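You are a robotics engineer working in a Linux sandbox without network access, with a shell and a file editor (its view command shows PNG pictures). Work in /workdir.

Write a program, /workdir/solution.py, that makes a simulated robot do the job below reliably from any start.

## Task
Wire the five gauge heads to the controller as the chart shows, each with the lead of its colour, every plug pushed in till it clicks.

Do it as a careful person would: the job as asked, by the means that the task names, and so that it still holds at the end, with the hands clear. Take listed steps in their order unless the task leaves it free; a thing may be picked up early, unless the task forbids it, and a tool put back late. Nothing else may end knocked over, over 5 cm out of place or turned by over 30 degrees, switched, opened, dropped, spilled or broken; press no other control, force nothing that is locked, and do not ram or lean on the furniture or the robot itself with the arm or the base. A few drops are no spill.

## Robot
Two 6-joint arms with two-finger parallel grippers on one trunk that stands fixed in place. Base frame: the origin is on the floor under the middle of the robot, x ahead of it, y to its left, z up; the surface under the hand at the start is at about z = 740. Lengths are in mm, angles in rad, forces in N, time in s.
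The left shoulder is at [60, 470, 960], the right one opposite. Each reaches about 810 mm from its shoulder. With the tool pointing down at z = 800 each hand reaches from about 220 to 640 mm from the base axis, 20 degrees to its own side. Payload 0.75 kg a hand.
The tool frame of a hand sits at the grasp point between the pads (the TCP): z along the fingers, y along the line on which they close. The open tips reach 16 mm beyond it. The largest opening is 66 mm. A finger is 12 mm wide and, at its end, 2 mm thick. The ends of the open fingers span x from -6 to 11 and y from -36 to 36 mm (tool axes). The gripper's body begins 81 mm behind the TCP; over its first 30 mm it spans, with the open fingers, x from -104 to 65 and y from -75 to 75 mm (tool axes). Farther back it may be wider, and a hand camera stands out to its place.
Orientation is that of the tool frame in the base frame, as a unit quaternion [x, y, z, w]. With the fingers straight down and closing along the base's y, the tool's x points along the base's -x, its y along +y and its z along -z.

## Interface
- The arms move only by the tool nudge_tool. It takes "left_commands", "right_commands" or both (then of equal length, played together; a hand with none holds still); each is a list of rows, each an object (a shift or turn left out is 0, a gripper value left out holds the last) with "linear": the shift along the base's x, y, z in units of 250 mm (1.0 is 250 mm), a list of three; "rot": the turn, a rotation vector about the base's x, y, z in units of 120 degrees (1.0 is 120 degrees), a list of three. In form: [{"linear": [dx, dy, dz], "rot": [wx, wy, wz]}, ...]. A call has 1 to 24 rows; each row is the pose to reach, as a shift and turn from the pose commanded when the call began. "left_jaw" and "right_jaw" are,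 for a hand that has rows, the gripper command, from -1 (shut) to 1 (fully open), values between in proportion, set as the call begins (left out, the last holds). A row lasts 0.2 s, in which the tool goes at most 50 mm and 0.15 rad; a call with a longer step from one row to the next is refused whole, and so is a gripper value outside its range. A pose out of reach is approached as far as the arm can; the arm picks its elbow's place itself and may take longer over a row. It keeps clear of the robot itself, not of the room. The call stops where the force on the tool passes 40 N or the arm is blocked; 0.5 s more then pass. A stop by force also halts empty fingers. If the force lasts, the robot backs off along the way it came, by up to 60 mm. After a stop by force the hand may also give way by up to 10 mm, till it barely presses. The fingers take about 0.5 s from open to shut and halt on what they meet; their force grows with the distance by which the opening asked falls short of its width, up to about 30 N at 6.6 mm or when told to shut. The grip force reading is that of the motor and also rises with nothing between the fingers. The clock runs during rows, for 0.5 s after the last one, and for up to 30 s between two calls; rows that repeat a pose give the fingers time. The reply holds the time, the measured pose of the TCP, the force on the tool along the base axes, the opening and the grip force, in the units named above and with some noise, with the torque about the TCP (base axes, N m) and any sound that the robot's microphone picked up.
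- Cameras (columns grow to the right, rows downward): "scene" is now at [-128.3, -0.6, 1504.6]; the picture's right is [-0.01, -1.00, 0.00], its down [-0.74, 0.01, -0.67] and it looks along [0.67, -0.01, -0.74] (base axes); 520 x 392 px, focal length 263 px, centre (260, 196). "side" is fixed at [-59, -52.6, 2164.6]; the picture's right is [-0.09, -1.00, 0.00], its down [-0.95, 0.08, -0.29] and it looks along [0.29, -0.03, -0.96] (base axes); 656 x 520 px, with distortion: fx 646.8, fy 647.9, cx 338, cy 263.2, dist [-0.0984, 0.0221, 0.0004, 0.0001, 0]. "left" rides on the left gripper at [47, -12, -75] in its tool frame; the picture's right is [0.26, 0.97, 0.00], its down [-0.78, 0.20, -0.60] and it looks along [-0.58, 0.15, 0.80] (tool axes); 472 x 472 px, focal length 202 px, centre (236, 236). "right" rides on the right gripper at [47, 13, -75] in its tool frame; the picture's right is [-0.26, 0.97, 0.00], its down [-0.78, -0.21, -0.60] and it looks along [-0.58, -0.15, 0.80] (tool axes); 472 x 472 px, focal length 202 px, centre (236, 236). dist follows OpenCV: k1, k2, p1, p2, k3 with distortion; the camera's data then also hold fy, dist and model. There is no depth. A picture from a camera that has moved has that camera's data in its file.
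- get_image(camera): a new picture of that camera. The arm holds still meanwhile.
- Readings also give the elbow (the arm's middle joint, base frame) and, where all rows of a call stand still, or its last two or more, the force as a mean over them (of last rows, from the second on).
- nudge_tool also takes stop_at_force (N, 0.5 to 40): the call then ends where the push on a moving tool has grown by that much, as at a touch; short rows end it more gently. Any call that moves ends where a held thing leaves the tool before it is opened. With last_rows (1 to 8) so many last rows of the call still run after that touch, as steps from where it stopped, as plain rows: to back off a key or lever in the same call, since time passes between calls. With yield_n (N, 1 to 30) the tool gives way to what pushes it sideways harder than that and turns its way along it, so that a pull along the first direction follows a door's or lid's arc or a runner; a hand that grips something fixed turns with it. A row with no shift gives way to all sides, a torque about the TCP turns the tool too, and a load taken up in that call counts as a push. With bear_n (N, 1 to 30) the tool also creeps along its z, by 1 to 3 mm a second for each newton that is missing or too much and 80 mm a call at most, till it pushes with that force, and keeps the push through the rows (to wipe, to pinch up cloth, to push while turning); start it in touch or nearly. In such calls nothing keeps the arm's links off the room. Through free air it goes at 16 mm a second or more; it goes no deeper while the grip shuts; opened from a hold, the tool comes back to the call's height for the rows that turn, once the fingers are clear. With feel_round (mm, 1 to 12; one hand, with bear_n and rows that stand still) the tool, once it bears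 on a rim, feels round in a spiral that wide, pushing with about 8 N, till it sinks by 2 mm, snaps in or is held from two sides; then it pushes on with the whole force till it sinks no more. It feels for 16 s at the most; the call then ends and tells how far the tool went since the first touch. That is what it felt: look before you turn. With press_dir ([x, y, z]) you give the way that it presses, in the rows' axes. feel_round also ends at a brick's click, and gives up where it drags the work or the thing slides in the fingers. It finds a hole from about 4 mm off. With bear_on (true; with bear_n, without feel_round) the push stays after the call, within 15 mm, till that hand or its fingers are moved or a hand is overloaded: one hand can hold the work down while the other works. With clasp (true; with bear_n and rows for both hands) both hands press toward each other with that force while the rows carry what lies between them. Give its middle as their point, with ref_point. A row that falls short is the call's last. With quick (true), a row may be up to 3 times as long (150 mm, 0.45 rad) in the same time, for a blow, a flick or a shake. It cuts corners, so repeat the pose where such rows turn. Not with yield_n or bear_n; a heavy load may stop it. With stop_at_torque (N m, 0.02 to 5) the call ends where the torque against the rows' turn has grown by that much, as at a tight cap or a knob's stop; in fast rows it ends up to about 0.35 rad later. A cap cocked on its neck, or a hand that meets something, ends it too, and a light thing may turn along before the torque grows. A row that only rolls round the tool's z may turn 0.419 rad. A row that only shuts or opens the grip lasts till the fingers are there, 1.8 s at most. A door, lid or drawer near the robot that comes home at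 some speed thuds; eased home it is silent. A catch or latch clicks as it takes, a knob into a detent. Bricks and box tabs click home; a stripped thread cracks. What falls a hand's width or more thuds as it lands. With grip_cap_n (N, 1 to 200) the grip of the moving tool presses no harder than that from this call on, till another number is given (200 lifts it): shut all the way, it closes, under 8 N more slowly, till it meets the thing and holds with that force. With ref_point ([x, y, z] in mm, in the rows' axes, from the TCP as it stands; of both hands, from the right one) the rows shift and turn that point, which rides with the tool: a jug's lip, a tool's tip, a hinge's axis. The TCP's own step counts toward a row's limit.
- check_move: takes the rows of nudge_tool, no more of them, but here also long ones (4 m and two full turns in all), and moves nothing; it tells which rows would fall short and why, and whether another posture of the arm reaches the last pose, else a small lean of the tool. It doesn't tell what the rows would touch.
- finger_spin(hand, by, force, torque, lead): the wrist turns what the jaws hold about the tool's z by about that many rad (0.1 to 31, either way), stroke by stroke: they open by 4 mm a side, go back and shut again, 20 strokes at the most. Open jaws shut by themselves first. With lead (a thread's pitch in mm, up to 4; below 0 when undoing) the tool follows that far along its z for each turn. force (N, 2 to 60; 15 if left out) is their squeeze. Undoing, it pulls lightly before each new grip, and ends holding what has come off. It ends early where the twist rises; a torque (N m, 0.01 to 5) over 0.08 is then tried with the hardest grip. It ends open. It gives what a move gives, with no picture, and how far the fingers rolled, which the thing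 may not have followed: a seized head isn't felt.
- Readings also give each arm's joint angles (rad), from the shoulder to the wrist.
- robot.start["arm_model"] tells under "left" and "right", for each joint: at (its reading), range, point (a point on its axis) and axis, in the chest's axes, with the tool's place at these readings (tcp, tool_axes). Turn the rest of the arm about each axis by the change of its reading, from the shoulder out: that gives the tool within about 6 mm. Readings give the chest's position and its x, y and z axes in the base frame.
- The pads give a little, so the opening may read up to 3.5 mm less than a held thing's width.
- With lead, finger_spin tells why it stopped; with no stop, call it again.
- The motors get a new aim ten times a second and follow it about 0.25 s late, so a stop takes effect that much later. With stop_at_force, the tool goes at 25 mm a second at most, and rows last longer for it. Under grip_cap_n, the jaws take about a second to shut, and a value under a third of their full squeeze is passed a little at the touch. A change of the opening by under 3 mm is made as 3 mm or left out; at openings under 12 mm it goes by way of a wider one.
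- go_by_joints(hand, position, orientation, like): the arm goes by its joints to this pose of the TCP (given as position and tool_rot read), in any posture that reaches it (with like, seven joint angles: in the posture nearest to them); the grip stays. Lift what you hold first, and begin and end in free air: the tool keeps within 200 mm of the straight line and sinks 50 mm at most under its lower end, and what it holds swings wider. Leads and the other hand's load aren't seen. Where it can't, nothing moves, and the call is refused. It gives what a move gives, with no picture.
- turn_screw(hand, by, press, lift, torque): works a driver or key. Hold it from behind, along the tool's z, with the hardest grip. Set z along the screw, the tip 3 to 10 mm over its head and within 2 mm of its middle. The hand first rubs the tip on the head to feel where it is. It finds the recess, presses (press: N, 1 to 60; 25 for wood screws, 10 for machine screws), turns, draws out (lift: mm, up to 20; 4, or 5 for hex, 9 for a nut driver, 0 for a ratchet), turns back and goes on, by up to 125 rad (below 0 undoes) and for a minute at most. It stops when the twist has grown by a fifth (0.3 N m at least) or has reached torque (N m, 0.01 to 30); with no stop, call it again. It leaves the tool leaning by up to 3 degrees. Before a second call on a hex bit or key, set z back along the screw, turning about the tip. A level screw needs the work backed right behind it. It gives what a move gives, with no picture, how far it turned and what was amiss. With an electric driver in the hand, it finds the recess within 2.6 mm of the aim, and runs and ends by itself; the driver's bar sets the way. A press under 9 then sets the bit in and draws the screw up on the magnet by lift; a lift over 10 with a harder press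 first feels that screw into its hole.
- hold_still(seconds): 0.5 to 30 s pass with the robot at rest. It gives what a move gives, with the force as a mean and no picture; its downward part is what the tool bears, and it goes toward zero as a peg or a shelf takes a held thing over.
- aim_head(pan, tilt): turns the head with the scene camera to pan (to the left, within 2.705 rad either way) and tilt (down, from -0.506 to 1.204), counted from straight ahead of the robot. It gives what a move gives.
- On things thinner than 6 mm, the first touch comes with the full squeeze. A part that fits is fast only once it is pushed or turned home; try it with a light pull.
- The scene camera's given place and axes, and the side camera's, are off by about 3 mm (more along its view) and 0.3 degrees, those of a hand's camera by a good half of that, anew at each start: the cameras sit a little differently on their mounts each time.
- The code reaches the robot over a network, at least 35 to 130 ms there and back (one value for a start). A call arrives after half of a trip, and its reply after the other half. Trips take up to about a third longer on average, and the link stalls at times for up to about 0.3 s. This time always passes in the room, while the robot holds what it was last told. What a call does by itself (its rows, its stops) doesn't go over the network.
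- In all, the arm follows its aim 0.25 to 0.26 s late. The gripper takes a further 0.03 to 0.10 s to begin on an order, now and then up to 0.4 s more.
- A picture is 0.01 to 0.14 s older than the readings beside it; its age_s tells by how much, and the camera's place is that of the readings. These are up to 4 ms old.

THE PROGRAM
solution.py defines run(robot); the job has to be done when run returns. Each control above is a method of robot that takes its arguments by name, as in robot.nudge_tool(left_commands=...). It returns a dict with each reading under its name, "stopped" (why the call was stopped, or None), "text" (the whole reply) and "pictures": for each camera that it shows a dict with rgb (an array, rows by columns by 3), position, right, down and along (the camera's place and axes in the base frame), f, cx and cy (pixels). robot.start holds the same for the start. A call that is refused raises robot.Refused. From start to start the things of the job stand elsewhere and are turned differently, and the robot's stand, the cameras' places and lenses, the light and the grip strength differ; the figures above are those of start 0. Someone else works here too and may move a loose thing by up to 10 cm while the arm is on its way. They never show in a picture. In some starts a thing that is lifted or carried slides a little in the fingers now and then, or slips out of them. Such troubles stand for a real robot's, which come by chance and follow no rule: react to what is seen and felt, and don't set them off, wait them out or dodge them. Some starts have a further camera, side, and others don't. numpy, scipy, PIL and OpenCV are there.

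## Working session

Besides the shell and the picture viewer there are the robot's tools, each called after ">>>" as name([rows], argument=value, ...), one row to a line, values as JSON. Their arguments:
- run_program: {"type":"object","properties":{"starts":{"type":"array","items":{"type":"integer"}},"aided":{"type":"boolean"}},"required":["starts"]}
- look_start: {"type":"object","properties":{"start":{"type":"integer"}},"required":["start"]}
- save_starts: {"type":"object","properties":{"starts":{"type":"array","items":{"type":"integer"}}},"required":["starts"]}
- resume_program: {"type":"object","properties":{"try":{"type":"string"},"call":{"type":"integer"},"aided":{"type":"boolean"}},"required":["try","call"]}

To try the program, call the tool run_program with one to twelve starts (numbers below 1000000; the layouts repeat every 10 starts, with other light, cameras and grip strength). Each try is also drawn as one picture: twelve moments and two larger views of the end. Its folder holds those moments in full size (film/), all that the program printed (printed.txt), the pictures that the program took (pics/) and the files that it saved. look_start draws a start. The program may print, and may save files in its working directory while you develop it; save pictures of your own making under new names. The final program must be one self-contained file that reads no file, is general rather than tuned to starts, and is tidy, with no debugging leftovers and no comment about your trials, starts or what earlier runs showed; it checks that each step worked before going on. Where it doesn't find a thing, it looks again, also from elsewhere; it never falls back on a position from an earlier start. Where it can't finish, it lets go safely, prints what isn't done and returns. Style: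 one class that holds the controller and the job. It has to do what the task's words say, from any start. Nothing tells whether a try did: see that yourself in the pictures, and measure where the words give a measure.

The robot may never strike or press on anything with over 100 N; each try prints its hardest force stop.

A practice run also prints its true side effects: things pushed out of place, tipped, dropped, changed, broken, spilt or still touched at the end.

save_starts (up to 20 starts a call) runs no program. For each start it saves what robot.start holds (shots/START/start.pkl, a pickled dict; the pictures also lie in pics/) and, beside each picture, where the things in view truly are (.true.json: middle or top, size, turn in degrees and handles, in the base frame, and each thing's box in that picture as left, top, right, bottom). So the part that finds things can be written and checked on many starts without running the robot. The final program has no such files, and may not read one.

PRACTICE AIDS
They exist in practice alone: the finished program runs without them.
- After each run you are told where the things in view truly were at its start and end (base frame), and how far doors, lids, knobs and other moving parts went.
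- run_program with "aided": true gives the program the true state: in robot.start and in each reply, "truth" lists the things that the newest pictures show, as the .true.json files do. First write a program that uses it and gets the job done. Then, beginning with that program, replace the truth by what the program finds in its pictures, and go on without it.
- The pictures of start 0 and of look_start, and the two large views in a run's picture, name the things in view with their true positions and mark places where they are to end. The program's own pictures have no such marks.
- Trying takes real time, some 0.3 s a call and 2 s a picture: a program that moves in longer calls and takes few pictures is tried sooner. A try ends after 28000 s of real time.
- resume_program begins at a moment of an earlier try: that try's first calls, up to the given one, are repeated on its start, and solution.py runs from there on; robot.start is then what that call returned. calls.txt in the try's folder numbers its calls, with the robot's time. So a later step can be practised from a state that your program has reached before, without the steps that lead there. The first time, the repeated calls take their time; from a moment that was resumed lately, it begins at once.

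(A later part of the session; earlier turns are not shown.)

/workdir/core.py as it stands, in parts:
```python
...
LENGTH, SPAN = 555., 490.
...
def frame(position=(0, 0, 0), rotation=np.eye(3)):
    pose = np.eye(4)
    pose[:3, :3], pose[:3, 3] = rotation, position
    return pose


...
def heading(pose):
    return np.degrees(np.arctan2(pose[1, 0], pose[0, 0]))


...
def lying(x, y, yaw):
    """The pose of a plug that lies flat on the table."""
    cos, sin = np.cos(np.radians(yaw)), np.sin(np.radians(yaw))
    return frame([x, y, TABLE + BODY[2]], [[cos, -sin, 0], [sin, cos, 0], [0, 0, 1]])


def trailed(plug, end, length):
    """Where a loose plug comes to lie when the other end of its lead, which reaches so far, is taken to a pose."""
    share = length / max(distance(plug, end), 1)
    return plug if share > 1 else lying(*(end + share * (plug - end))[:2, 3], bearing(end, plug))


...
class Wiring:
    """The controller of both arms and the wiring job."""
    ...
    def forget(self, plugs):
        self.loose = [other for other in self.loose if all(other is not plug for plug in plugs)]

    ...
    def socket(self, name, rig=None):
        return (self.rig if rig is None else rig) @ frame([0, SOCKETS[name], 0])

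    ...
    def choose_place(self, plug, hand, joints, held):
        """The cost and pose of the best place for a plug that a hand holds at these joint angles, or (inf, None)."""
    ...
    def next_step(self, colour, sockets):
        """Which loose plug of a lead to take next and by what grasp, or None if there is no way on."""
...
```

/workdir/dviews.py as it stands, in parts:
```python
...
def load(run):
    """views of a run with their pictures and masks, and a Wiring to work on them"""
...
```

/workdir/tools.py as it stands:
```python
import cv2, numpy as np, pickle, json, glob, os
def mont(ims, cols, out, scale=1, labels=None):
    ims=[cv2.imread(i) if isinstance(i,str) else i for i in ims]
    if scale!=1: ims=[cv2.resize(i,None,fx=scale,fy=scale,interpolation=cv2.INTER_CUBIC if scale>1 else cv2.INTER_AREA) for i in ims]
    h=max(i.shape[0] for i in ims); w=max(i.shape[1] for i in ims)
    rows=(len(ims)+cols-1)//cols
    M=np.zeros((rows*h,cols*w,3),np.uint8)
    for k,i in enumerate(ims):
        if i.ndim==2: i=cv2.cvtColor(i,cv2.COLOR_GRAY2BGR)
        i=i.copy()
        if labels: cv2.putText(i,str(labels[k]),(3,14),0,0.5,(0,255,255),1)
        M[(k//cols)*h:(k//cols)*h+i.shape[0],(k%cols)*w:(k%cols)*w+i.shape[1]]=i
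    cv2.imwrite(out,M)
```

>>> run_program(starts=[160,161,162,163,164,165,166,167,168,169], aided=false)

```text
start 160: the program ran to its end; ended at 912 s after 738 calls; force stops 1, the hardest at 40 N; side effects: none; picture: runs/031_start160/film.png
truly, at the start (base frame, mm): red gauge lead middle [399.0, -228.0, 743.0]; red gauge plug middle [351.0, 44.0, 747.0], turned 10.0 degrees; red gauge plug middle [448.0, -501.0, 747.0], turned -170.0 degrees; blue gauge lead middle [239.0, -144.0, 743.0]; blue gauge plug middle [224.0, 132.0, 747.0], turned 3.0 degrees; blue gauge plug middle [254.0, -420.0, 747.0], turned -177.0 degrees; yellow gauge lead middle [428.0, -234.0, 746.0]; yellow gauge plug middle [235.0, -250.0, 750.0], turned 134.0 degrees; yellow gauge plug middle [527.0, -442.0, 747.0], turned -173.0 degrees; green gauge lead middle [456.0, -19.0, 743.0]; green gauge plug middle [452.0, 257.0, 747.0], turned 5.0 degrees; green gauge plug middle [456.0, -295.0, 747.0], turned -176.0 degrees; white gauge lead middle [288.0, 23.0, 743.0]; white gauge plug middle [287.0, 299.0, 747.0], turned 0.0 degrees; white gauge plug middle [288.0, -254.0, 747.0], turned -180.0 degrees
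truly, at the end (base frame, mm): red gauge lead middle [376.0, 50.0, 760.0]; red gauge plug middle [502.0, 200.0, 795.0], turned -90.0 degrees; red gauge plug middle [502.0, -69.0, 796.0], turned -89.0 degrees; blue gauge lead middle [372.0, -9.0, 770.0]; blue gauge plug middle [502.0, 130.0, 795.0], turned -90.0 degrees; blue gauge plug middle [503.0, -152.0, 795.0], turned -90.0 degrees; yellow gauge lead middle [362.0, -1.0, 764.0]; yellow gauge plug middle [502.0, 60.0, 795.0], turned -90.0 degrees; yellow gauge plug middle [502.0, -26.0, 795.0], turned -89.0 degrees; green gauge lead middle [395.0, -168.0, 765.0]; green gauge plug middle [502.0, -194.0, 795.0], turned -90.0 degrees; green gauge plug middle [502.0, -280.0, 795.0], turned -90.0 degrees; white gauge lead middle [367.0, -233.0, 765.0]; white gauge plug middle [503.0, -110.0, 795.0], turned -90.0 degrees; white gauge plug middle [502.0, -350.0, 795.0], turned -90.0 degrees; box file middle [756.0, 520.0, 920.0], turned -90.0 degrees
All ten plugs are home.

start 161: the program ran to its end; ended at 1034 s after 810 calls; force stops 2, the hardest at 40 N; side effects: none; picture: runs/031_start161/film.png
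truly, at the start (base frame, mm): red gauge lead middle [399.0, -153.0, 743.0]; red gauge plug middle [350.0, 118.0, 747.0], turned 13.0 degrees; red gauge plug middle [435.0, -427.0, 747.0], turned -171.0 degrees; blue gauge lead middle [299.0, -175.0, 743.0]; blue gauge plug middle [307.0, 98.0, 747.0], turned -15.0 degrees; blue gauge plug middle [332.0, -449.0, 747.0], turned -172.0 degrees; yellow gauge lead middle [490.0, -142.0, 743.0]; yellow gauge plug middle [445.0, 131.0, 747.0], turned 9.0 degrees; yellow gauge plug middle [535.0, -415.0, 747.0], turned -171.0 degrees; green gauge lead middle [391.0, -7.0, 743.0]; green gauge plug middle [411.0, 262.0, 747.0], turned 10.0 degrees; green gauge plug middle [357.0, -280.0, 747.0], turned 179.0 degrees; white gauge lead middle [264.0, 63.0, 743.0]; white gauge plug middle [216.0, 334.0, 747.0], turned 10.0 degrees; white gauge plug middle [310.0, -207.0, 747.0], turned -177.0 degrees; wiring chart middle [732.0, 18.0, 873.0], turned -89.0 degrees
truly, at the end (base frame, mm): red gauge lead middle [375.0, 99.0, 765.0]; red gauge plug middle [502.0, 250.0, 795.0], turned -90.0 degrees; red gauge plug middle [502.0, -18.0, 795.0], turned -90.0 degrees; blue gauge lead middle [372.0, 39.0, 766.0]; blue gauge plug middle [502.0, 180.0, 795.0], turned -89.0 degrees; blue gauge plug middle [502.0, -102.0, 795.0], turned -90.0 degrees; yellow gauge lead middle [361.0, 75.0, 764.0]; yellow gauge plug middle [502.0, 110.0, 795.0], turned -90.0 degrees; yellow gauge plug middle [502.0, 24.0, 795.0], turned -90.0 degrees; green gauge lead middle [391.0, -120.0, 767.0]; green gauge plug middle [502.0, -144.0, 795.0], turned -91.0 degrees; green gauge plug middle [502.0, -230.0, 795.0], turned -91.0 degrees; white gauge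 lead middle [367.0, -182.0, 766.0]; white gauge plug middle [502.0, -60.0, 795.0], turned -90.0 degrees; white gauge plug middle [502.0, -300.0, 795.0], turned -90.0 degrees; box file middle [756.0, 570.0, 920.0], turned -90.0 degrees
All ten plugs are home.

start 162: the program ran to its end; ended at 903 s after 716 calls; force stops 4, the hardest at 40 N; side effects: none; picture: runs/031_start162/film.png
truly, at the start (base frame, mm): red gauge lead middle [342.0, -136.0, 744.0]; red gauge plug middle [343.0, 139.0, 747.0], turned 1.0 degrees; red gauge plug middle [351.0, -411.0, 747.0], turned -178.0 degrees; blue gauge lead middle [225.0, -98.0, 743.0]; blue gauge plug middle [205.0, 178.0, 747.0], turned 4.0 degrees; blue gauge plug middle [245.0, -374.0, 747.0], turned -176.0 degrees; yellow gauge lead middle [452.0, -117.0, 743.0]; yellow gauge plug middle [429.0, 158.0, 747.0], turned 5.0 degrees; yellow gauge plug middle [475.0, -393.0, 747.0], turned -175.0 degrees; green gauge lead middle [358.0, -18.0, 744.0]; green gauge plug middle [352.0, 257.0, 747.0], turned 4.0 degrees; green gauge plug middle [370.0, -293.0, 747.0], turned -175.0 degrees; white gauge lead middle [290.0, -135.0, 743.0]; white gauge plug middle [289.0, 141.0, 747.0], turned 0.0 degrees; white gauge plug middle [291.0, -412.0, 747.0], turned -180.0 degrees; wiring chart middle [735.0, -91.0, 873.0], turned -87.0 degrees
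truly, at the end (base frame, mm): red gauge lead middle [373.0, 106.0, 764.0]; red gauge plug middle [502.0, 250.0, 795.0], turned -90.0 degrees; red gauge plug middle [503.0, -18.0, 795.0], turned -90.0 degrees; blue gauge lead middle [372.0, 39.0, 768.0]; blue gauge plug middle [502.0, 180.0, 795.0], turned -89.0 degrees; blue gauge plug middle [503.0, -102.0, 795.0], turned -90.0 degrees; yellow gauge lead middle [374.0, 114.0, 765.0]; yellow gauge plug middle [502.0, 110.0, 795.0], turned -91.0 degrees; yellow gauge plug middle [502.0, 24.0, 795.0], turned -90.0 degrees; green gauge lead middle [398.0, -116.0, 768.0]; green gauge plug middle [502.0, -144.0, 795.0], turned -90.0 degrees; green gauge plug middle [502.0, -230.0, 795.0], turned -90.0 degrees; white gauge lead middle [367.0, -183.0, 764.0]; white gauge plug middle [503.0, -60.0, 795.0], turned -90.0 degrees; white gauge plug middle [502.0, -300.0, 795.0], turned -90.0 degrees; box file middle [756.0, 570.0, 920.0], turned -90.0 degrees
All ten plugs are home.

start 163: the program ran to its end; ended at 1020 s after 773 calls; force stops 0; side effects: none; picture: runs/031_start163/film.png
truly, at the start (base frame, mm): red gauge lead middle [464.0, -275.0, 743.0]; red gauge plug middle [492.0, 0.0, 747.0], turned -6.0 degrees; red gauge plug middle [436.0, -550.0, 747.0], turned 174.0 degrees; blue gauge lead middle [261.0, -186.0, 743.0]; blue gauge plug middle [245.0, 90.0, 747.0], turned 3.0 degrees; blue gauge plug middle [276.0, -462.0, 747.0], turned -177.0 degrees; yellow gauge lead middle [436.0, -164.0, 743.0]; yellow gauge plug middle [456.0, 112.0, 747.0], turned -4.0 degrees; yellow gauge plug middle [416.0, -439.0, 747.0], turned 176.0 degrees; green gauge lead middle [359.0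, -87.0, 743.0]; green gauge plug middle [326.0, 188.0, 747.0], turned 7.0 degrees; green gauge plug middle [393.0, -361.0, 747.0], turned -173.0 degrees; white gauge lead middle [339.0, -48.0, 744.0]; white gauge plug middle [405.0, 217.0, 747.0], turned -5.0 degrees; white gauge plug middle [290.0, -317.0, 747.0], turned 176.0 degrees
truly, at the end (base frame, mm): red gauge lead middle [424.0, -24.0, 780.0]; red gauge plug middle [502.0, 150.0, 795.0], turned -89.0 degrees; red gauge plug middle [502.0, -118.0, 795.0], turned -90.0 degrees; blue gauge lead middle [372.0, -57.0, 769.0]; blue gauge plug middle [503.0, 80.0, 795.0], turned -90.0 degrees; blue gauge plug middle [502.0, -202.0, 795.0], turned -90.0 degrees; yellow gauge lead middle [436.0, -128.0, 784.0]; yellow gauge plug middle [502.0, 10.0, 795.0], turned -89.0 degrees; yellow gauge plug middle [502.0, -76.0, 795.0], turned -90.0 degrees; green gauge lead middle [364.0, -260.0, 765.0]; green gauge plug middle [502.0, -243.0, 795.0], turned -94.0 degrees; green gauge plug middle [502.0, -330.0, 795.0], turned -90.0 degrees; white gauge lead middle [366.0, -281.0, 768.0]; white gauge plug middle [503.0, -160.0, 795.0], turned -90.0 degrees; white gauge plug middle [503.0, -400.0, 795.0], turned -90.0 degrees; box file middle [756.0, 470.0, 920.0], turned -90.0 degrees
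All ten plugs are home.

start 164: the program ran to its end; ended at 799 s after 654 calls; force stops 2, the hardest at 40 N; side effects: none; picture: runs/031_start164/film.png
truly, at the start (base frame, mm): red gauge lead middle [337.0, 20.0, 743.0]; red gauge plug middle [345.0, 297.0, 747.0], turned -1.0 degrees; red gauge plug middle [331.0, -256.0, 747.0], turned 179.0 degrees; blue gauge lead middle [233.0, -123.0, 743.0]; blue gauge plug middle [282.0, 145.0, 747.0], turned -11.0 degrees; blue gauge plug middle [231.0, -395.0, 747.0], turned -177.0 degrees; yellow gauge lead middle [393.0, -131.0, 743.0]; yellow gauge plug middle [395.0, 144.0, 747.0], turned 5.0 degrees; yellow gauge plug middle [367.0, -406.0, 747.0], turned 174.0 degrees; green gauge lead middle [442.0, 31.0, 743.0]; green gauge plug middle [408.0, 305.0, 747.0], turned 6.0 degrees; green gauge plug middle [474.0, -244.0, 747.0], turned -173.0 degrees; white gauge lead middle [247.0, 32.0, 743.0]; white gauge plug middle [245.0, 306.0, 747.0], turned -1.0 degrees; white gauge plug middle [265.0, -239.0, 747.0], turned 176.0 degrees
truly, at the end (base frame, mm): red gauge lead middle [370.0, 111.0, 766.0]; red gauge plug middle [502.0, 250.0, 795.0], turned -90.0 degrees; red gauge plug middle [502.0, -18.0, 795.0], turned -90.0 degrees; blue gauge lead middle [372.0, 39.0, 767.0]; blue gauge plug middle [502.0, 180.0, 795.0], turned -89.0 degrees; blue gauge plug middle [502.0, -102.0, 795.0], turned -90.0 degrees; yellow gauge lead middle [371.0, 109.0, 765.0]; yellow gauge plug middle [502.0, 110.0, 795.0], turned -90.0 degrees; yellow gauge plug middle [502.0, 24.0, 795.0], turned -90.0 degrees; green gauge lead middle [363.0, -212.0, 765.0]; green gauge plug middle [502.0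, -144.0, 795.0], turned -91.0 degrees; green gauge plug middle [502.0, -230.0, 795.0], turned -89.0 degrees; white gauge lead middle [367.0, -174.0, 768.0]; white gauge plug middle [502.0, -60.0, 795.0], turned -90.0 degrees; white gauge plug middle [502.0, -300.0, 795.0], turned -90.0 degrees; box file middle [756.0, 570.0, 920.0], turned -90.0 degrees
All ten plugs are home.

start 165: the program ran to its end; ended at 838 s after 689 calls; force stops 1, the hardest at 40 N; side effects: none; picture: runs/031_start165/film.png
truly, at the start (base frame, mm): red gauge lead middle [365.0, -101.0, 743.0]; red gauge plug middle [357.0, 175.0, 747.0], turned 2.0 degrees; red gauge plug middle [374.0, -378.0, 747.0], turned -179.0 degrees; blue gauge lead middle [268.0, -88.0, 743.0]; blue gauge plug middle [263.0, 187.0, 747.0], turned 3.0 degrees; blue gauge plug middle [290.0, -362.0, 747.0], turned -175.0 degrees; yellow gauge lead middle [478.0, 45.0, 743.0]; yellow gauge plug middle [467.0, 321.0, 747.0], turned 2.0 degrees; yellow gauge plug middle [490.0, -231.0, 747.0], turned -178.0 degrees; green gauge lead middle [401.0, 23.0, 743.0]; green gauge plug middle [414.0, 298.0, 747.0], turned -3.0 degrees; green gauge plug middle [396.0, -253.0, 747.0], turned 178.0 degrees; white gauge lead middle [326.0, -4.0, 743.0]; white gauge plug middle [346.0, 270.0, 747.0], turned -12.0 degrees; white gauge plug middle [266.0, -267.0, 747.0], turned 152.0 degrees; wiring chart middle [753.0, 73.0, 873.0], turned -82.0 degrees
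truly, at the end (base frame, mm): red gauge lead middle [379.0, 97.0, 762.0]; red gauge plug middle [503.0, 250.0, 795.0], turned -90.0 degrees; red gauge plug middle [502.0, -18.0, 795.0], turned -90.0 degrees; blue gauge lead middle [373.0, 40.0, 766.0]; blue gauge plug middle [503.0, 180.0, 795.0], turned -90.0 degrees; blue gauge plug middle [502.0, -102.0, 795.0], turned -90.0 degrees; yellow gauge lead middle [383.0, 8.0, 767.0]; yellow gauge plug middle [503.0, 110.0, 795.0], turned -90.0 degrees; yellow gauge plug middle [502.0, 24.0, 795.0], turned -90.0 degrees; green gauge lead middle [388.0, -124.0, 765.0]; green gauge plug middle [502.0, -144.0, 795.0], turned -90.0 degrees; green gauge plug middle [502.0, -230.0, 795.0], turned -90.0 degrees; white gauge lead middle [368.0, -173.0, 765.0]; white gauge plug middle [502.0, -300.0, 796.0], turned -90.0 degrees; box file middle [756.0, 570.0, 920.0], turned -90.0 degrees
All ten plugs are home.

start 166: the program ran to its end; ended at 948 s after 759 calls; force stops 4, the hardest at 40 N; side effects: none; picture: runs/031_start166/film.png
truly, at the start (base frame, mm): red gauge lead middle [343.0, 113.0, 743.0]; red gauge plug middle [337.0, 389.0, 747.0], turned 1.0 degrees; red gauge plug middle [350.0, -164.0, 747.0], turned -179.0 degrees; blue gauge lead middle [236.0, -52.0, 743.0]; blue gauge plug middle [222.0, 223.0, 747.0], turned 0.0 degrees; blue gauge plug middle [253.0, -328.0, 747.0], turned -176.0 degrees; yellow gauge lead middle [464.0, -98.0, 743.0]; yellow gauge plug middle [437.0, 177.0, 747.0], turned 6.0 degrees; yellow gauge plug middle [486.0, -374.0, 747.0], turned -175.0 degrees; green gauge lead middle [449.0, -32.0, 743.0]; green gauge plug middle [496.0,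 235.0, 747.0], turned 3.0 degrees; green gauge plug middle [407.0, -302.0, 747.0], turned 175.0 degrees; white gauge lead middle [213.0, 5.0, 743.0]; white gauge plug middle [264.0, 272.0, 747.0], turned -8.0 degrees; white gauge plug middle [214.0, -266.0, 747.0], turned -170.0 degrees
truly, at the end (base frame, mm): red gauge lead middle [370.0, 164.0, 767.0]; red gauge plug middle [502.0, 300.0, 795.0], turned -90.0 degrees; red gauge plug middle [502.0, 32.0, 795.0], turned -90.0 degrees; blue gauge lead middle [372.0, 91.0, 768.0]; blue gauge plug middle [502.0, 230.0, 795.0], turned -89.0 degrees; blue gauge plug middle [503.0, -52.0, 795.0], turned -90.0 degrees; yellow gauge lead middle [363.0, 137.0, 763.0]; yellow gauge plug middle [502.0, 160.0, 795.0], turned -91.0 degrees; green gauge lead middle [368.0, -108.0, 760.0]; green gauge plug middle [502.0, -94.0, 795.0], turned -90.0 degrees; green gauge plug middle [502.0, -180.0, 795.0], turned -91.0 degrees; white gauge lead middle [367.0, -131.0, 767.0]; white gauge plug middle [503.0, -10.0, 795.0], turned -90.0 degrees; white gauge plug middle [502.0, -250.0, 795.0], turned -90.0 degrees; box file middle [756.0, 620.0, 920.0], turned -90.0 degrees; clipboard middle [716.0, -550.0, 749.0], turned -95.0 degrees
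All ten plugs are home.

start 167: the program ran to its end; ended at 800 s after 638 calls; force stops 0; side effects: none; picture: runs/031_start167/film.png
truly, at the start (base frame, mm): red gauge lead middle [342.0, -139.0, 743.0]; red gauge plug middle [308.0, 135.0, 748.0], turned 14.0 degrees; red gauge plug middle [359.0, -416.0, 747.0], turned -176.0 degrees; blue gauge lead middle [297.0, 30.0, 744.0]; blue gauge plug middle [361.0, 298.0, 747.0], turned -10.0 degrees; blue gauge plug middle [253.0, -240.0, 747.0], turned -178.0 degrees; yellow gauge lead middle [469.0, -127.0, 743.0]; yellow gauge plug middle [393.0, 139.0, 747.0], turned 18.0 degrees; yellow gauge plug middle [530.0, -396.0, 747.0], turned -169.0 degrees; green gauge lead middle [425.0, -14.0, 743.0]; green gauge plug middle [442.0, 261.0, 747.0], turned 1.0 degrees; green gauge plug middle [405.0, -289.0, 747.0], turned 176.0 degrees; white gauge lead middle [279.0, -16.0, 743.0]; white gauge plug middle [272.0, 254.0, 747.0], turned -8.0 degrees; white gauge plug middle [320.0, -283.0, 747.0], turned 178.0 degrees
truly, at the end (base frame, mm): red gauge lead middle [376.0, 52.0, 761.0]; red gauge plug middle [502.0, 200.0, 795.0], turned -89.0 degrees; red gauge plug middle [502.0, -68.0, 795.0], turned -90.0 degrees; blue gauge lead middle [372.0, -8.0, 766.0]; blue gauge plug middle [502.0, 130.0, 795.0], turned -90.0 degrees; blue gauge plug middle [502.0, -152.0, 795.0], turned -90.0 degrees; yellow gauge lead middle [360.0, 6.0, 766.0]; yellow gauge plug middle [502.0, 60.0, 795.0], turned -90.0 degrees; green gauge lead middle [396.0, -168.0, 767.0]; green gauge plug middle [502.0, -194.0, 795.0], turned -90.0 degrees; green gauge plug middle [502.0, -280.0, 795.0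], turned -90.0 degrees; white gauge lead middle [367.0, -225.0, 765.0]; white gauge plug middle [502.0, -110.0, 795.0], turned -90.0 degrees; white gauge plug middle [502.0, -350.0, 795.0], turned -90.0 degrees; box file middle [756.0, 520.0, 920.0], turned -90.0 degrees
All ten plugs are home.

start 168: the program ran to its end; ended at 1062 s after 845 calls; force stops 3, the hardest at 40 N; side effects: none; picture: runs/031_start168/film.png
truly, at the start (base frame, mm): red gauge lead middle [415.0, -61.0, 748.0]; red gauge plug middle [470.0, 206.0, 747.0], turned -1.0 degrees; red gauge plug middle [336.0, -326.0, 749.0], turned 166.0 degrees; blue gauge lead middle [264.0, -78.0, 744.0]; blue gauge plug middle [306.0, 194.0, 747.0], turned -6.0 degrees; blue gauge plug middle [254.0, -351.0, 747.0], turned -175.0 degrees; yellow gauge lead middle [424.0, 50.0, 743.0]; yellow gauge plug middle [420.0, 325.0, 747.0], turned 0.0 degrees; yellow gauge plug middle [426.0, -224.0, 747.0], turned 174.0 degrees; green gauge lead middle [356.0, 55.0, 743.0]; green gauge plug middle [354.0, 332.0, 747.0], turned 0.0 degrees; green gauge plug middle [356.0, -222.0, 747.0], turned 179.0 degrees; white gauge lead middle [270.0, -54.0, 743.0]; white gauge plug middle [267.0, 218.0, 747.0], turned -5.0 degrees; white gauge plug middle [291.0, -325.0, 747.0], turned 175.0 degrees; wiring chart middle [744.0, 26.0, 873.0], turned -86.0 degrees
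truly, at the end (base frame, mm): red gauge lead middle [382.0, 95.0, 764.0]; red gauge plug middle [503.0, 250.0, 795.0], turned -90.0 degrees; red gauge plug middle [502.0, -18.0, 795.0], turned -90.0 degrees; blue gauge lead middle [373.0, 40.0, 765.0]; blue gauge plug middle [502.0, 180.0, 795.0], turned -89.0 degrees; blue gauge plug middle [502.0, -102.0, 795.0], turned -90.0 degrees; yellow gauge lead middle [373.0, 109.0, 764.0]; yellow gauge plug middle [503.0, 110.0, 795.0], turned -90.0 degrees; yellow gauge plug middle [503.0, 24.0, 795.0], turned -90.0 degrees; green gauge lead middle [361.0, -178.0, 762.0]; green gauge plug middle [502.0, -144.0, 795.0], turned -90.0 degrees; green gauge plug middle [502.0, -230.0, 795.0], turned -90.0 degrees; white gauge lead middle [367.0, -180.0, 767.0]; white gauge plug middle [502.0, -60.0, 795.0], turned -90.0 degrees; white gauge plug middle [502.0, -300.0, 795.0], turned -90.0 degrees; box file middle [756.0, 570.0, 920.0], turned -90.0 degrees
All ten plugs are home.

start 169: the program ran to its end; ended at 1034 s after 917 calls; force stops 1, the hardest at 40 N; side effects: none; picture: runs/031_start169/film.png
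truly, at the start (base frame, mm): red gauge lead middle [341.0, 161.0, 743.0]; red gauge plug middle [345.0, 437.0, 747.0], turned -3.0 degrees; red gauge plug middle [338.0, -116.0, 747.0], turned 179.0 degrees; blue gauge lead middle [216.0, 44.0, 743.0]; blue gauge plug middle [207.0, 321.0, 747.0], turned 2.0 degrees; blue gauge plug middle [225.0, -232.0, 747.0], turned -178.0 degrees; yellow gauge lead middle [469.0, 103.0, 743.0]; yellow gauge plug middle [451.0, 378.0, 747.0], turned 4.0 degrees; yellow gauge plug middle [487.0, -173.0, 747.0], turned -176.0 degrees; green gauge lead middle [363.0, 74.0, 743.0]; green gauge plug middle [357.0, 350.0, 747.0], turned 1.0 degrees; green gauge plug middle [369.0, -202.0, 747.0], turned -179.0 degrees; white gauge lead middle [259.0, 145.0, 743.0]; white gauge plug middle [230.0, 420.0, 747.0], turned 6.0 degrees; white gauge plug middle [288.0, -130.0, 747.0], turned -174.0 degrees
truly, at the end (base frame, mm): red gauge lead middle [371.0, 214.0, 765.0]; red gauge plug middle [503.0, 350.0, 795.0], turned -90.0 degrees; red gauge plug middle [502.0, 82.0, 795.0], turned -90.0 degrees; blue gauge lead middle [371.0, 141.0, 771.0]; blue gauge plug middle [502.0, 280.0, 795.0], turned -89.0 degrees; blue gauge plug middle [502.0, -2.0, 795.0], turned -90.0 degrees; yellow gauge lead middle [360.0, 173.0, 765.0]; yellow gauge plug middle [502.0, 210.0, 795.0], turned -90.0 degrees; yellow gauge plug middle [502.0, 124.0, 795.0], turned -90.0 degrees; green gauge lead middle [363.0, -111.0, 765.0]; green gauge plug middle [502.0, -44.0, 795.0], turned -90.0 degrees; green gauge plug middle [502.0, -130.0, 795.0], turned -90.0 degrees; white gauge lead middle [367.0, -83.0, 768.0]; white gauge plug middle [503.0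, 40.0, 795.0], turned -90.0 degrees; white gauge plug middle [503.0, -200.0, 795.0], turned -90.0 degrees; clipboard middle [716.0, -500.0, 749.0], turned -95.0 degrees
All ten plugs are home.
```

```bash
cd /workdir; cp solution.py tmp/solution_031.py; cat cl.py; ls runs/031_start160 runs/031_start160/film; head -c 1500 runs/031_start160/calls.txt; for i in $(seq 160 169); do echo "$i: snap $(grep -c snap runs/031_start$i/calls.txt) pop $(grep -c pop runs/031_start$i/calls.txt) thud $(grep -c thud runs/031_start$i/calls.txt)"; done
```

```text
import glob,json,sys,numpy as np
from pathlib import Path
r=sys.argv[1]; a,b=(int(x) for x in sys.argv[2:4])
L=[l.split() for l in open(f'runs/{r}/calls.txt')]
P=sorted([f for f in glob.glob(f'runs/{r}/pics/*.json') if not Path(f).name.startswith('000') and 'true' not in f],key=lambda f:int(Path(f).name.split('_')[0]))
out='';k=0
for l in L:
    n=int(l[0]); c={'go_by_joints':'j','nudge_tool':'n','hold_still':'','get_image':'I','aim_head':'h'}[l[3]]
    if c=='I':
        f=P[k]; k+=1
        if a<=n<=b: out+=f" \n{n} t{l[1]} {Path(f).stem} {json.load(open(f))['position']} "
    elif a<=n<=b: out+=c
print(out)
runs/031_start160:
calls.txt
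film
film.png
pics
printed.txt
solution.py

runs/031_start160/film:
00_0s.png
01_34s.png
02_75s.png
03_101s.png
04_152s.png
05_215s.png
06_305s.png
07_420s.png
08_585s.png
09_686s.png
10_802s.png
11_912s.png
1 0.8 s go_by_joints
2 3.2 s nudge_tool
3 4.0 s go_by_joints
4 5.8 s nudge_tool
5 7.1 s aim_head
6 7.2 s get_image
7 10.5 s nudge_tool
8 11.6 s hold_still
9 11.7 s get_image
10 13.0 s nudge_tool
11 14.2 s hold_still
12 14.2 s get_image
13 16.2 s nudge_tool
14 17.3 s hold_still
15 17.4 s get_image
16 19.9 s nudge_tool
17 21.0 s hold_still
18 21.1 s get_image
19 23.0 s nudge_tool
20 24.1 s hold_still
21 24.2 s get_image
22 26.9 s nudge_tool
23 28.0 s hold_still
24 28.1 s get_image
25 30.9 s nudge_tool
26 33.5 s nudge_tool
27 34.6 s hold_still
28 34.7 s get_image
29 36.7 s nudge_tool
30 37.8 s hold_still
31 37.9 s get_image
32 40.1 s nudge_tool
33 41.2 s hold_still
34 41.3 s get_image
35 45.8 s nudge_tool
36 46.8 s hold_still
37 46.9 s get_image
38 48.7 s nudge_tool
39 49.8 s hold_still
40 49.9 s get_image
41 52.5 s nudge_tool
42 53.6 s hold_still
43 53.7 s get_image
44 56.8 s nudge_tool
45 60.0 s nudge_tool
46 61.1 s hold_still
47 61.1 s get_image
48 64.5 s nudge_tool
49 67.3 s nudge_tool
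50 68.4 s hold_still
51 68.5 s get_image
52 71.9 s nudge_tool
53 74.7 s nudge_tool
54 75.8 s hold_still
55 75.9 s get_image
56 79.3 s nudge_tool
57 81.7 s nudge_tool
58 82.8 s hold_still
59 82.9 s get_image
60 85.3 s nudge_tool
61 86.4 s hold_still
62 86.5 s get_image
63 89.1 s nudge_tool
64 90.2 s hold_still
65 90.3 s get_image
66 92.5 s nudge_tool
67 93.6 s hold_still
68 93.7 s get_image
69 95.6 s nudge_tool
70 96.7 s hold_still
71 96.8 s get_image
72 99.7 s nudge_tool
73 100.8 s hold_still
160: snap 0 pop 0 thud 0
161: snap 0 pop 0 thud 0
162: snap 0 pop 0 thud 0
163: snap 0 pop 0 thud 0
164: snap 0 pop 0 thud 0
165: snap 0 pop 0 thud 0
166: snap 0 pop 0 thud 0
167: snap 0 pop 0 thud 0
168: snap 0 pop 0 thud 0
169: snap 0 pop 0 thud 0
```

View /workdir/runs/031_start163/film.png

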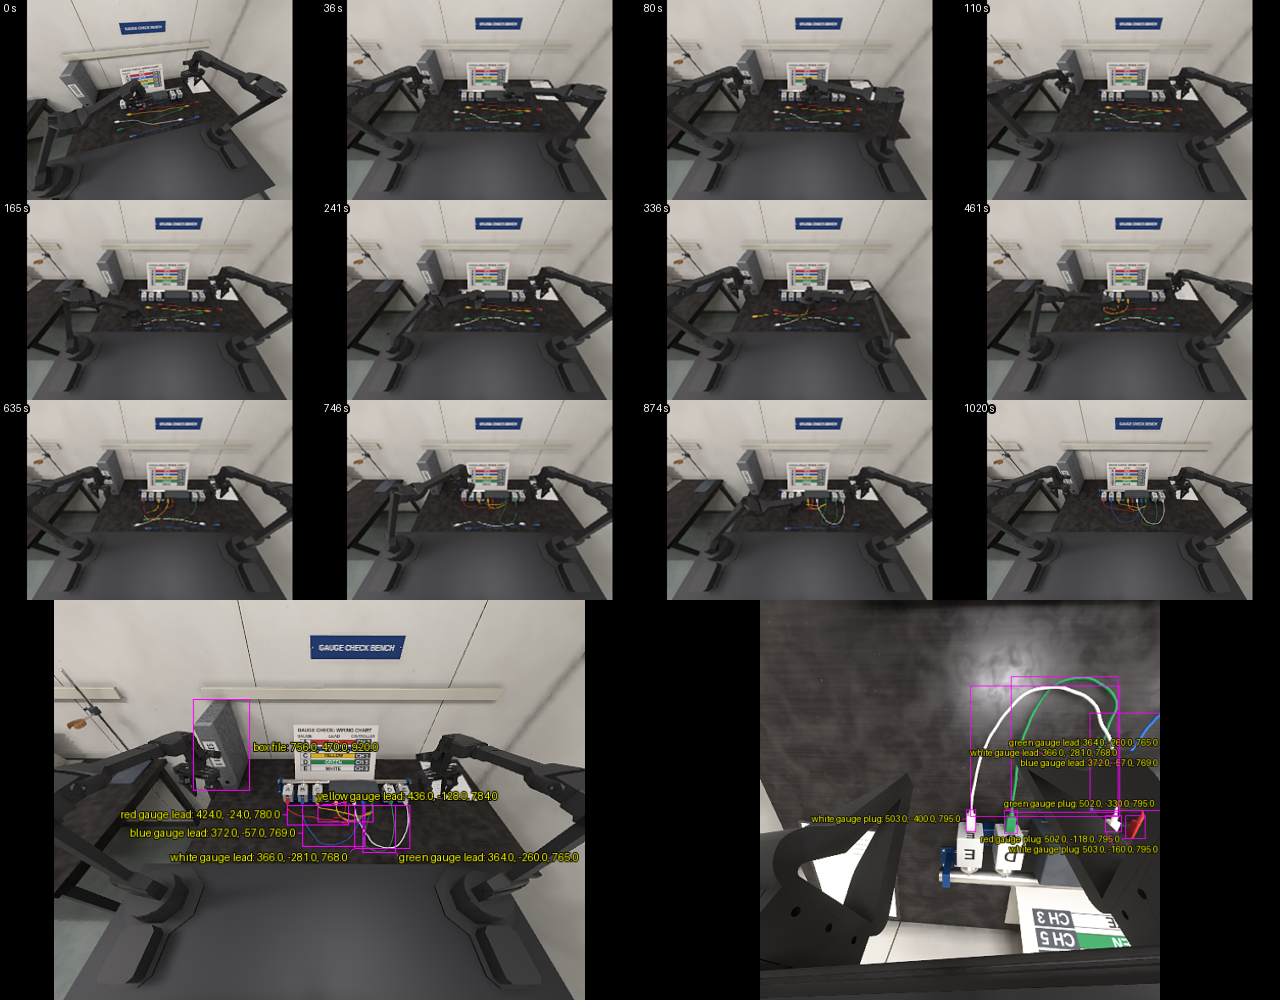

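```bash
cd /workdir; cat > last.py <<'E'
import sys,glob,cv2,numpy as np,os
from tools import mont
ims=[];lab=[]
for r in sys.argv[1:]:
    F=sorted(glob.glob(f'runs/{r}/pics/*.png'),key=lambda f:int(os.path.basename(f).split('_')[0]))[-10:]
    for f in F:
        im=cv2.imread(f)[::-1,::-1][170:340,120:350].copy(); ims.append(im); lab.append(r[-3:]+' '+os.path.basename(f)[:-4])
mont(ims,5,'tmp/a.png',1.5,lab)
E
python last.py 031_start163 031_start165
```

```text
(no output)
```

View /workdir/tmp/a.png

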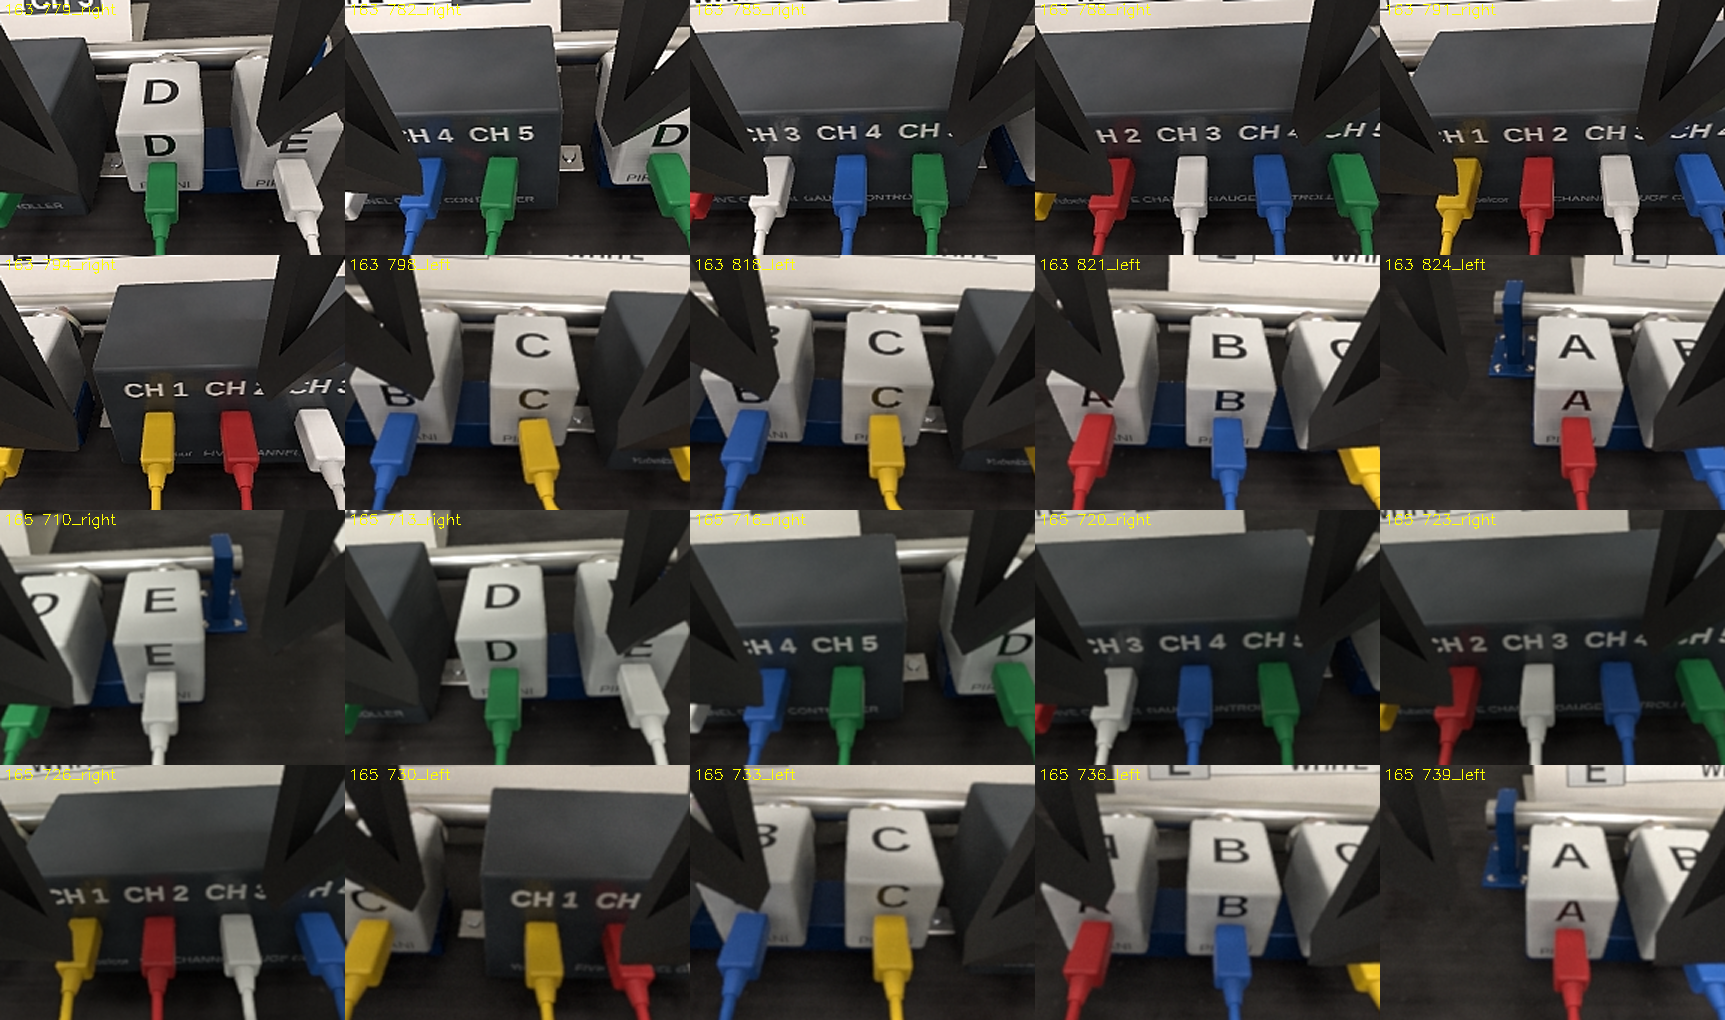

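```bash
cd /workdir; python last.py 031_start166 031_start167
```

```text
(no output)
```

View /workdir/tmp/a.png

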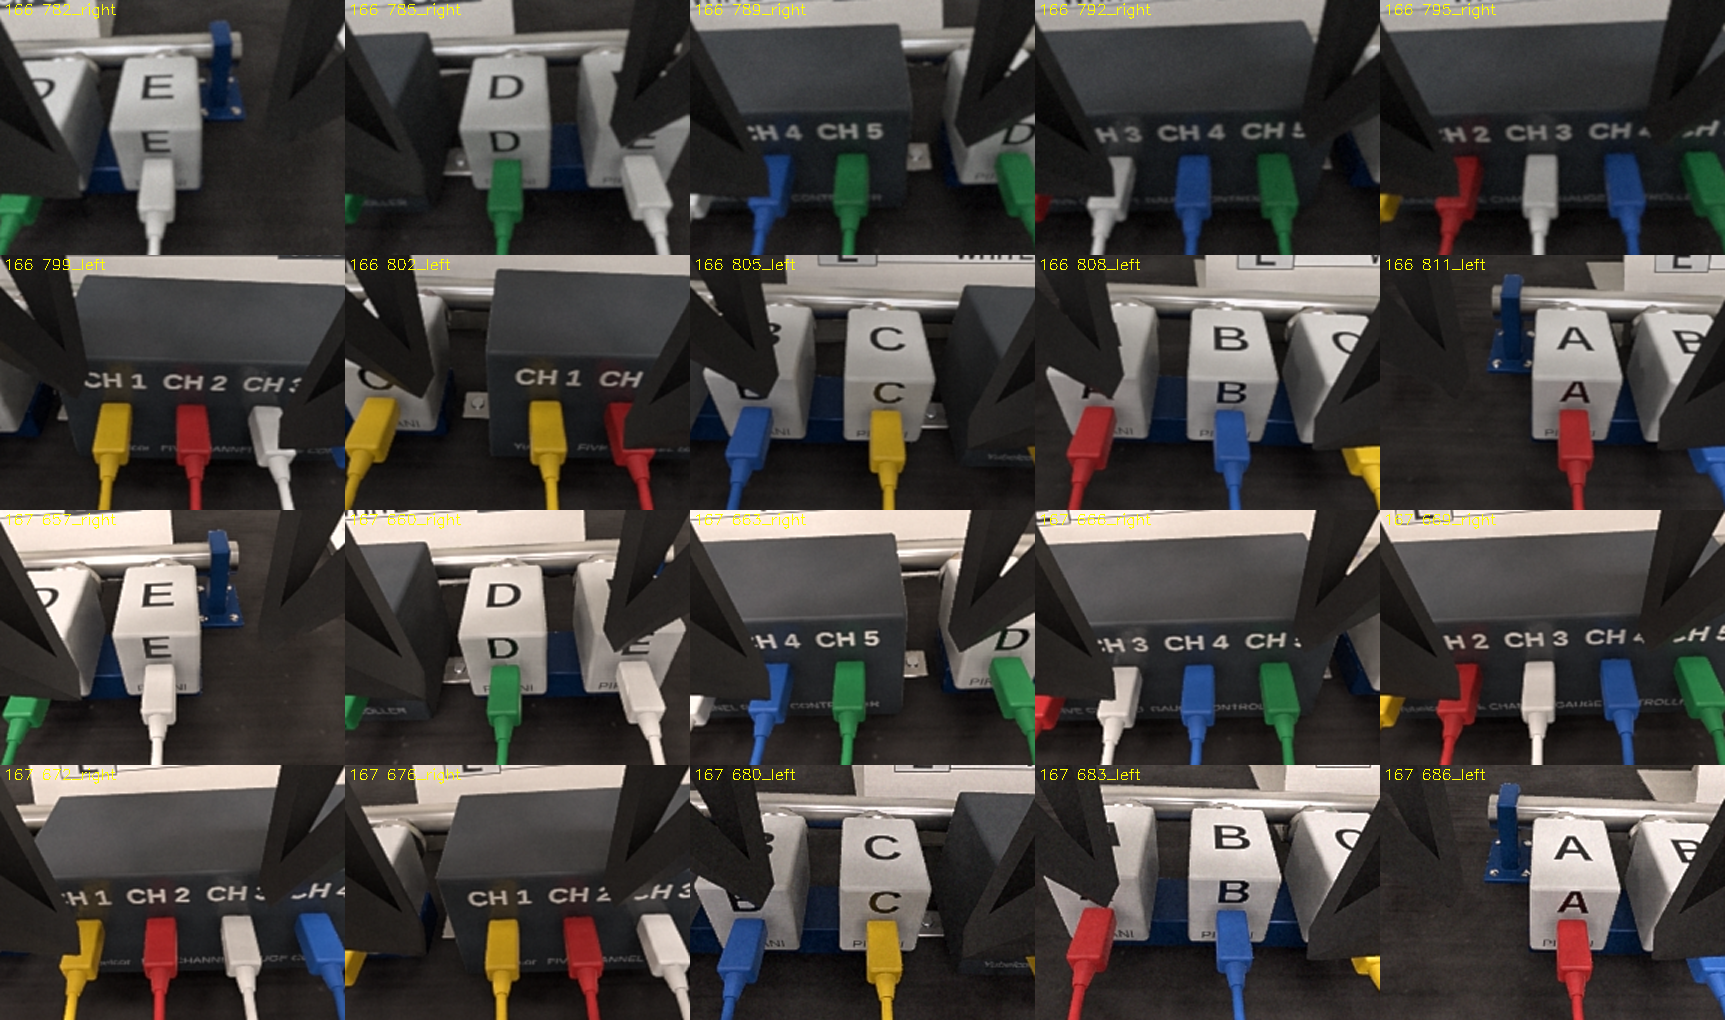

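```bash
cd /workdir; python - <<'E'
import glob,cv2,os
from tools import mont
ims=[];lab=[]
for i in range(160,170):
    f=sorted(glob.glob(f'runs/031_start{i}/film/*.png'))[-1]; im=cv2.imread(f); h,w=im.shape[:2]
    ims.append(im[int(.27*h):int(.70*h),int(.27*w):int(.75*w)].copy()); lab.append(str(i))
print(im.shape)
mont(ims,4,'tmp/a.png',440/ims[0].shape[1],lab)
E
```

```text
(400, 640, 3)
```

View /workdir/tmp/a.png

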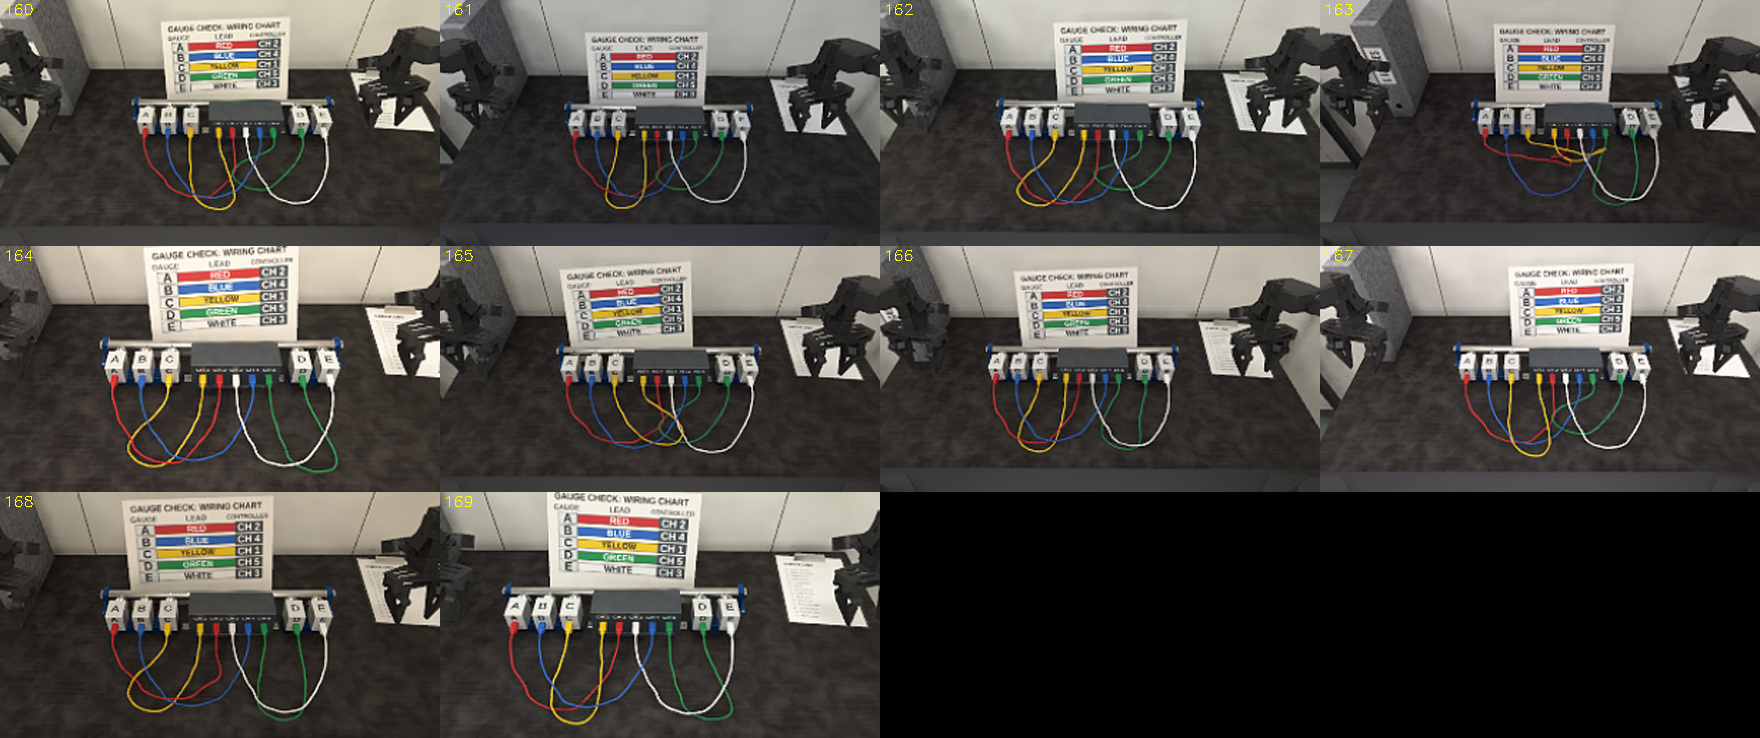

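```bash
cd /workdir; cat > t46.py <<'E'
from tools import *
from core import *
import time,sys
class R: pass
chart = {'red': ('A', 'CH2'), 'blue': ('B', 'CH4'), 'yellow': ('C', 'CH1'), 'green': ('D', 'CH5'), 'white': ('E', 'CH3')}
def P(p): return f"({p[0,3]:.0f},{p[1,3]:.0f},{heading(p):.0f})"
r=R(); r.start=pickle.load(open('shots/0/start.pkl','rb'))
for s in range(int(sys.argv[1]),int(sys.argv[2])):
    rng=np.random.default_rng(s); ry=rng.choice([-260,-210,-160,-110,-60,-10,40,90,140])
    w=Wiring(r); w.rig=frame([516,ry,795]); w.look_over=lambda *a:None
    for col,(x0,y0) in dict(red=(370,-60),blue=(260,-60),yellow=(450,-50),green=(410,60),white=(280,40)).items():
        while True:
            mid=np.array([x0+rng.uniform(-60,50),ry+y0+60+rng.uniform(-70,70)]); a=90+rng.uniform(-11,11)
            d=np.array([np.cos(np.radians(a)),np.sin(np.radians(a))]); ends=[mid+274*d,mid-274*d]
            if all(203<e[0]<(497 if -300<e[1]-ry<370 else 540) for e in ends): break
        w.loose=[SimpleNamespace(colour=col,pose=lying(*e,a-180*k+rng.uniform(-12,12)),roll=0,pitch=0,fresh=True,score=1.2,tether=[]) for k,e in enumerate(ends)]
        out=f'S{s} ry{ry} {col[0]}:'; steps=0; bad=False
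        for k in range(8):
            empty=[n for n in chart[col] if n not in w.seated]
            if not empty: break
            st=w.next_step(col,empty); steps+=1
            if st is None: out+=' NONE '+' '.join(P(p.pose) for p in w.loose); bad=True; break
            p,g=st; out+=f" | {P(p.pose)} {g.hand[0]} l{g.lean} a{g.kind[0]} c{g.cost:.0f}"
            if g.direct:
                w.seated[p.socket]=col; w.forget([p]); out+=f' >{p.socket}'
                if p.mate: p.mate.pose=trailed(p.mate.pose,w.socket(p.socket),SPAN)
            else:
                c,pl=w.choose_place(p,g.hand,g.joints,g.held); out+=f' MOVE{P(pl)}'; p.pose=pl; w.laid[col].append(pl)
                if p.mate: p.mate.pose=trailed(p.mate.pose,pl,LENGTH)
        print('BAD' if bad or steps>4 else 'ok',steps,out,flush=True)
E
(OMP_NUM_THREADS=1 timeout 560 python t46.py 0 14 > tmp/r1.txt 2>&1 &) ; OMP_NUM_THREADS=1 timeout 560 python t46.py 14 28 > tmp/r2.txt 2>&1; sleep 5; cat tmp/r1.txt tmp/r2.txt | cut -d' ' -f1,2 | sort | uniq -c; grep -hv ^ok tmp/r1.txt tmp/r2.txt | cut -c1-330
```

```text
      1 BAD 5
     78 ok 2
     59 ok 3
BAD 5 S5 ry40 y: | (398,-195,-105) r l0 a4 c0 MOVE(280,-140,-90) | (280,-140,-90) r l0 a4 c0 MOVE(280,-140,-90) | (280,-140,-90) r l0 a4 c0 MOVE(280,-140,-90) | (280,-140,-90) l l0 a4 c0 >CH1 NONE (490,345,82)
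```

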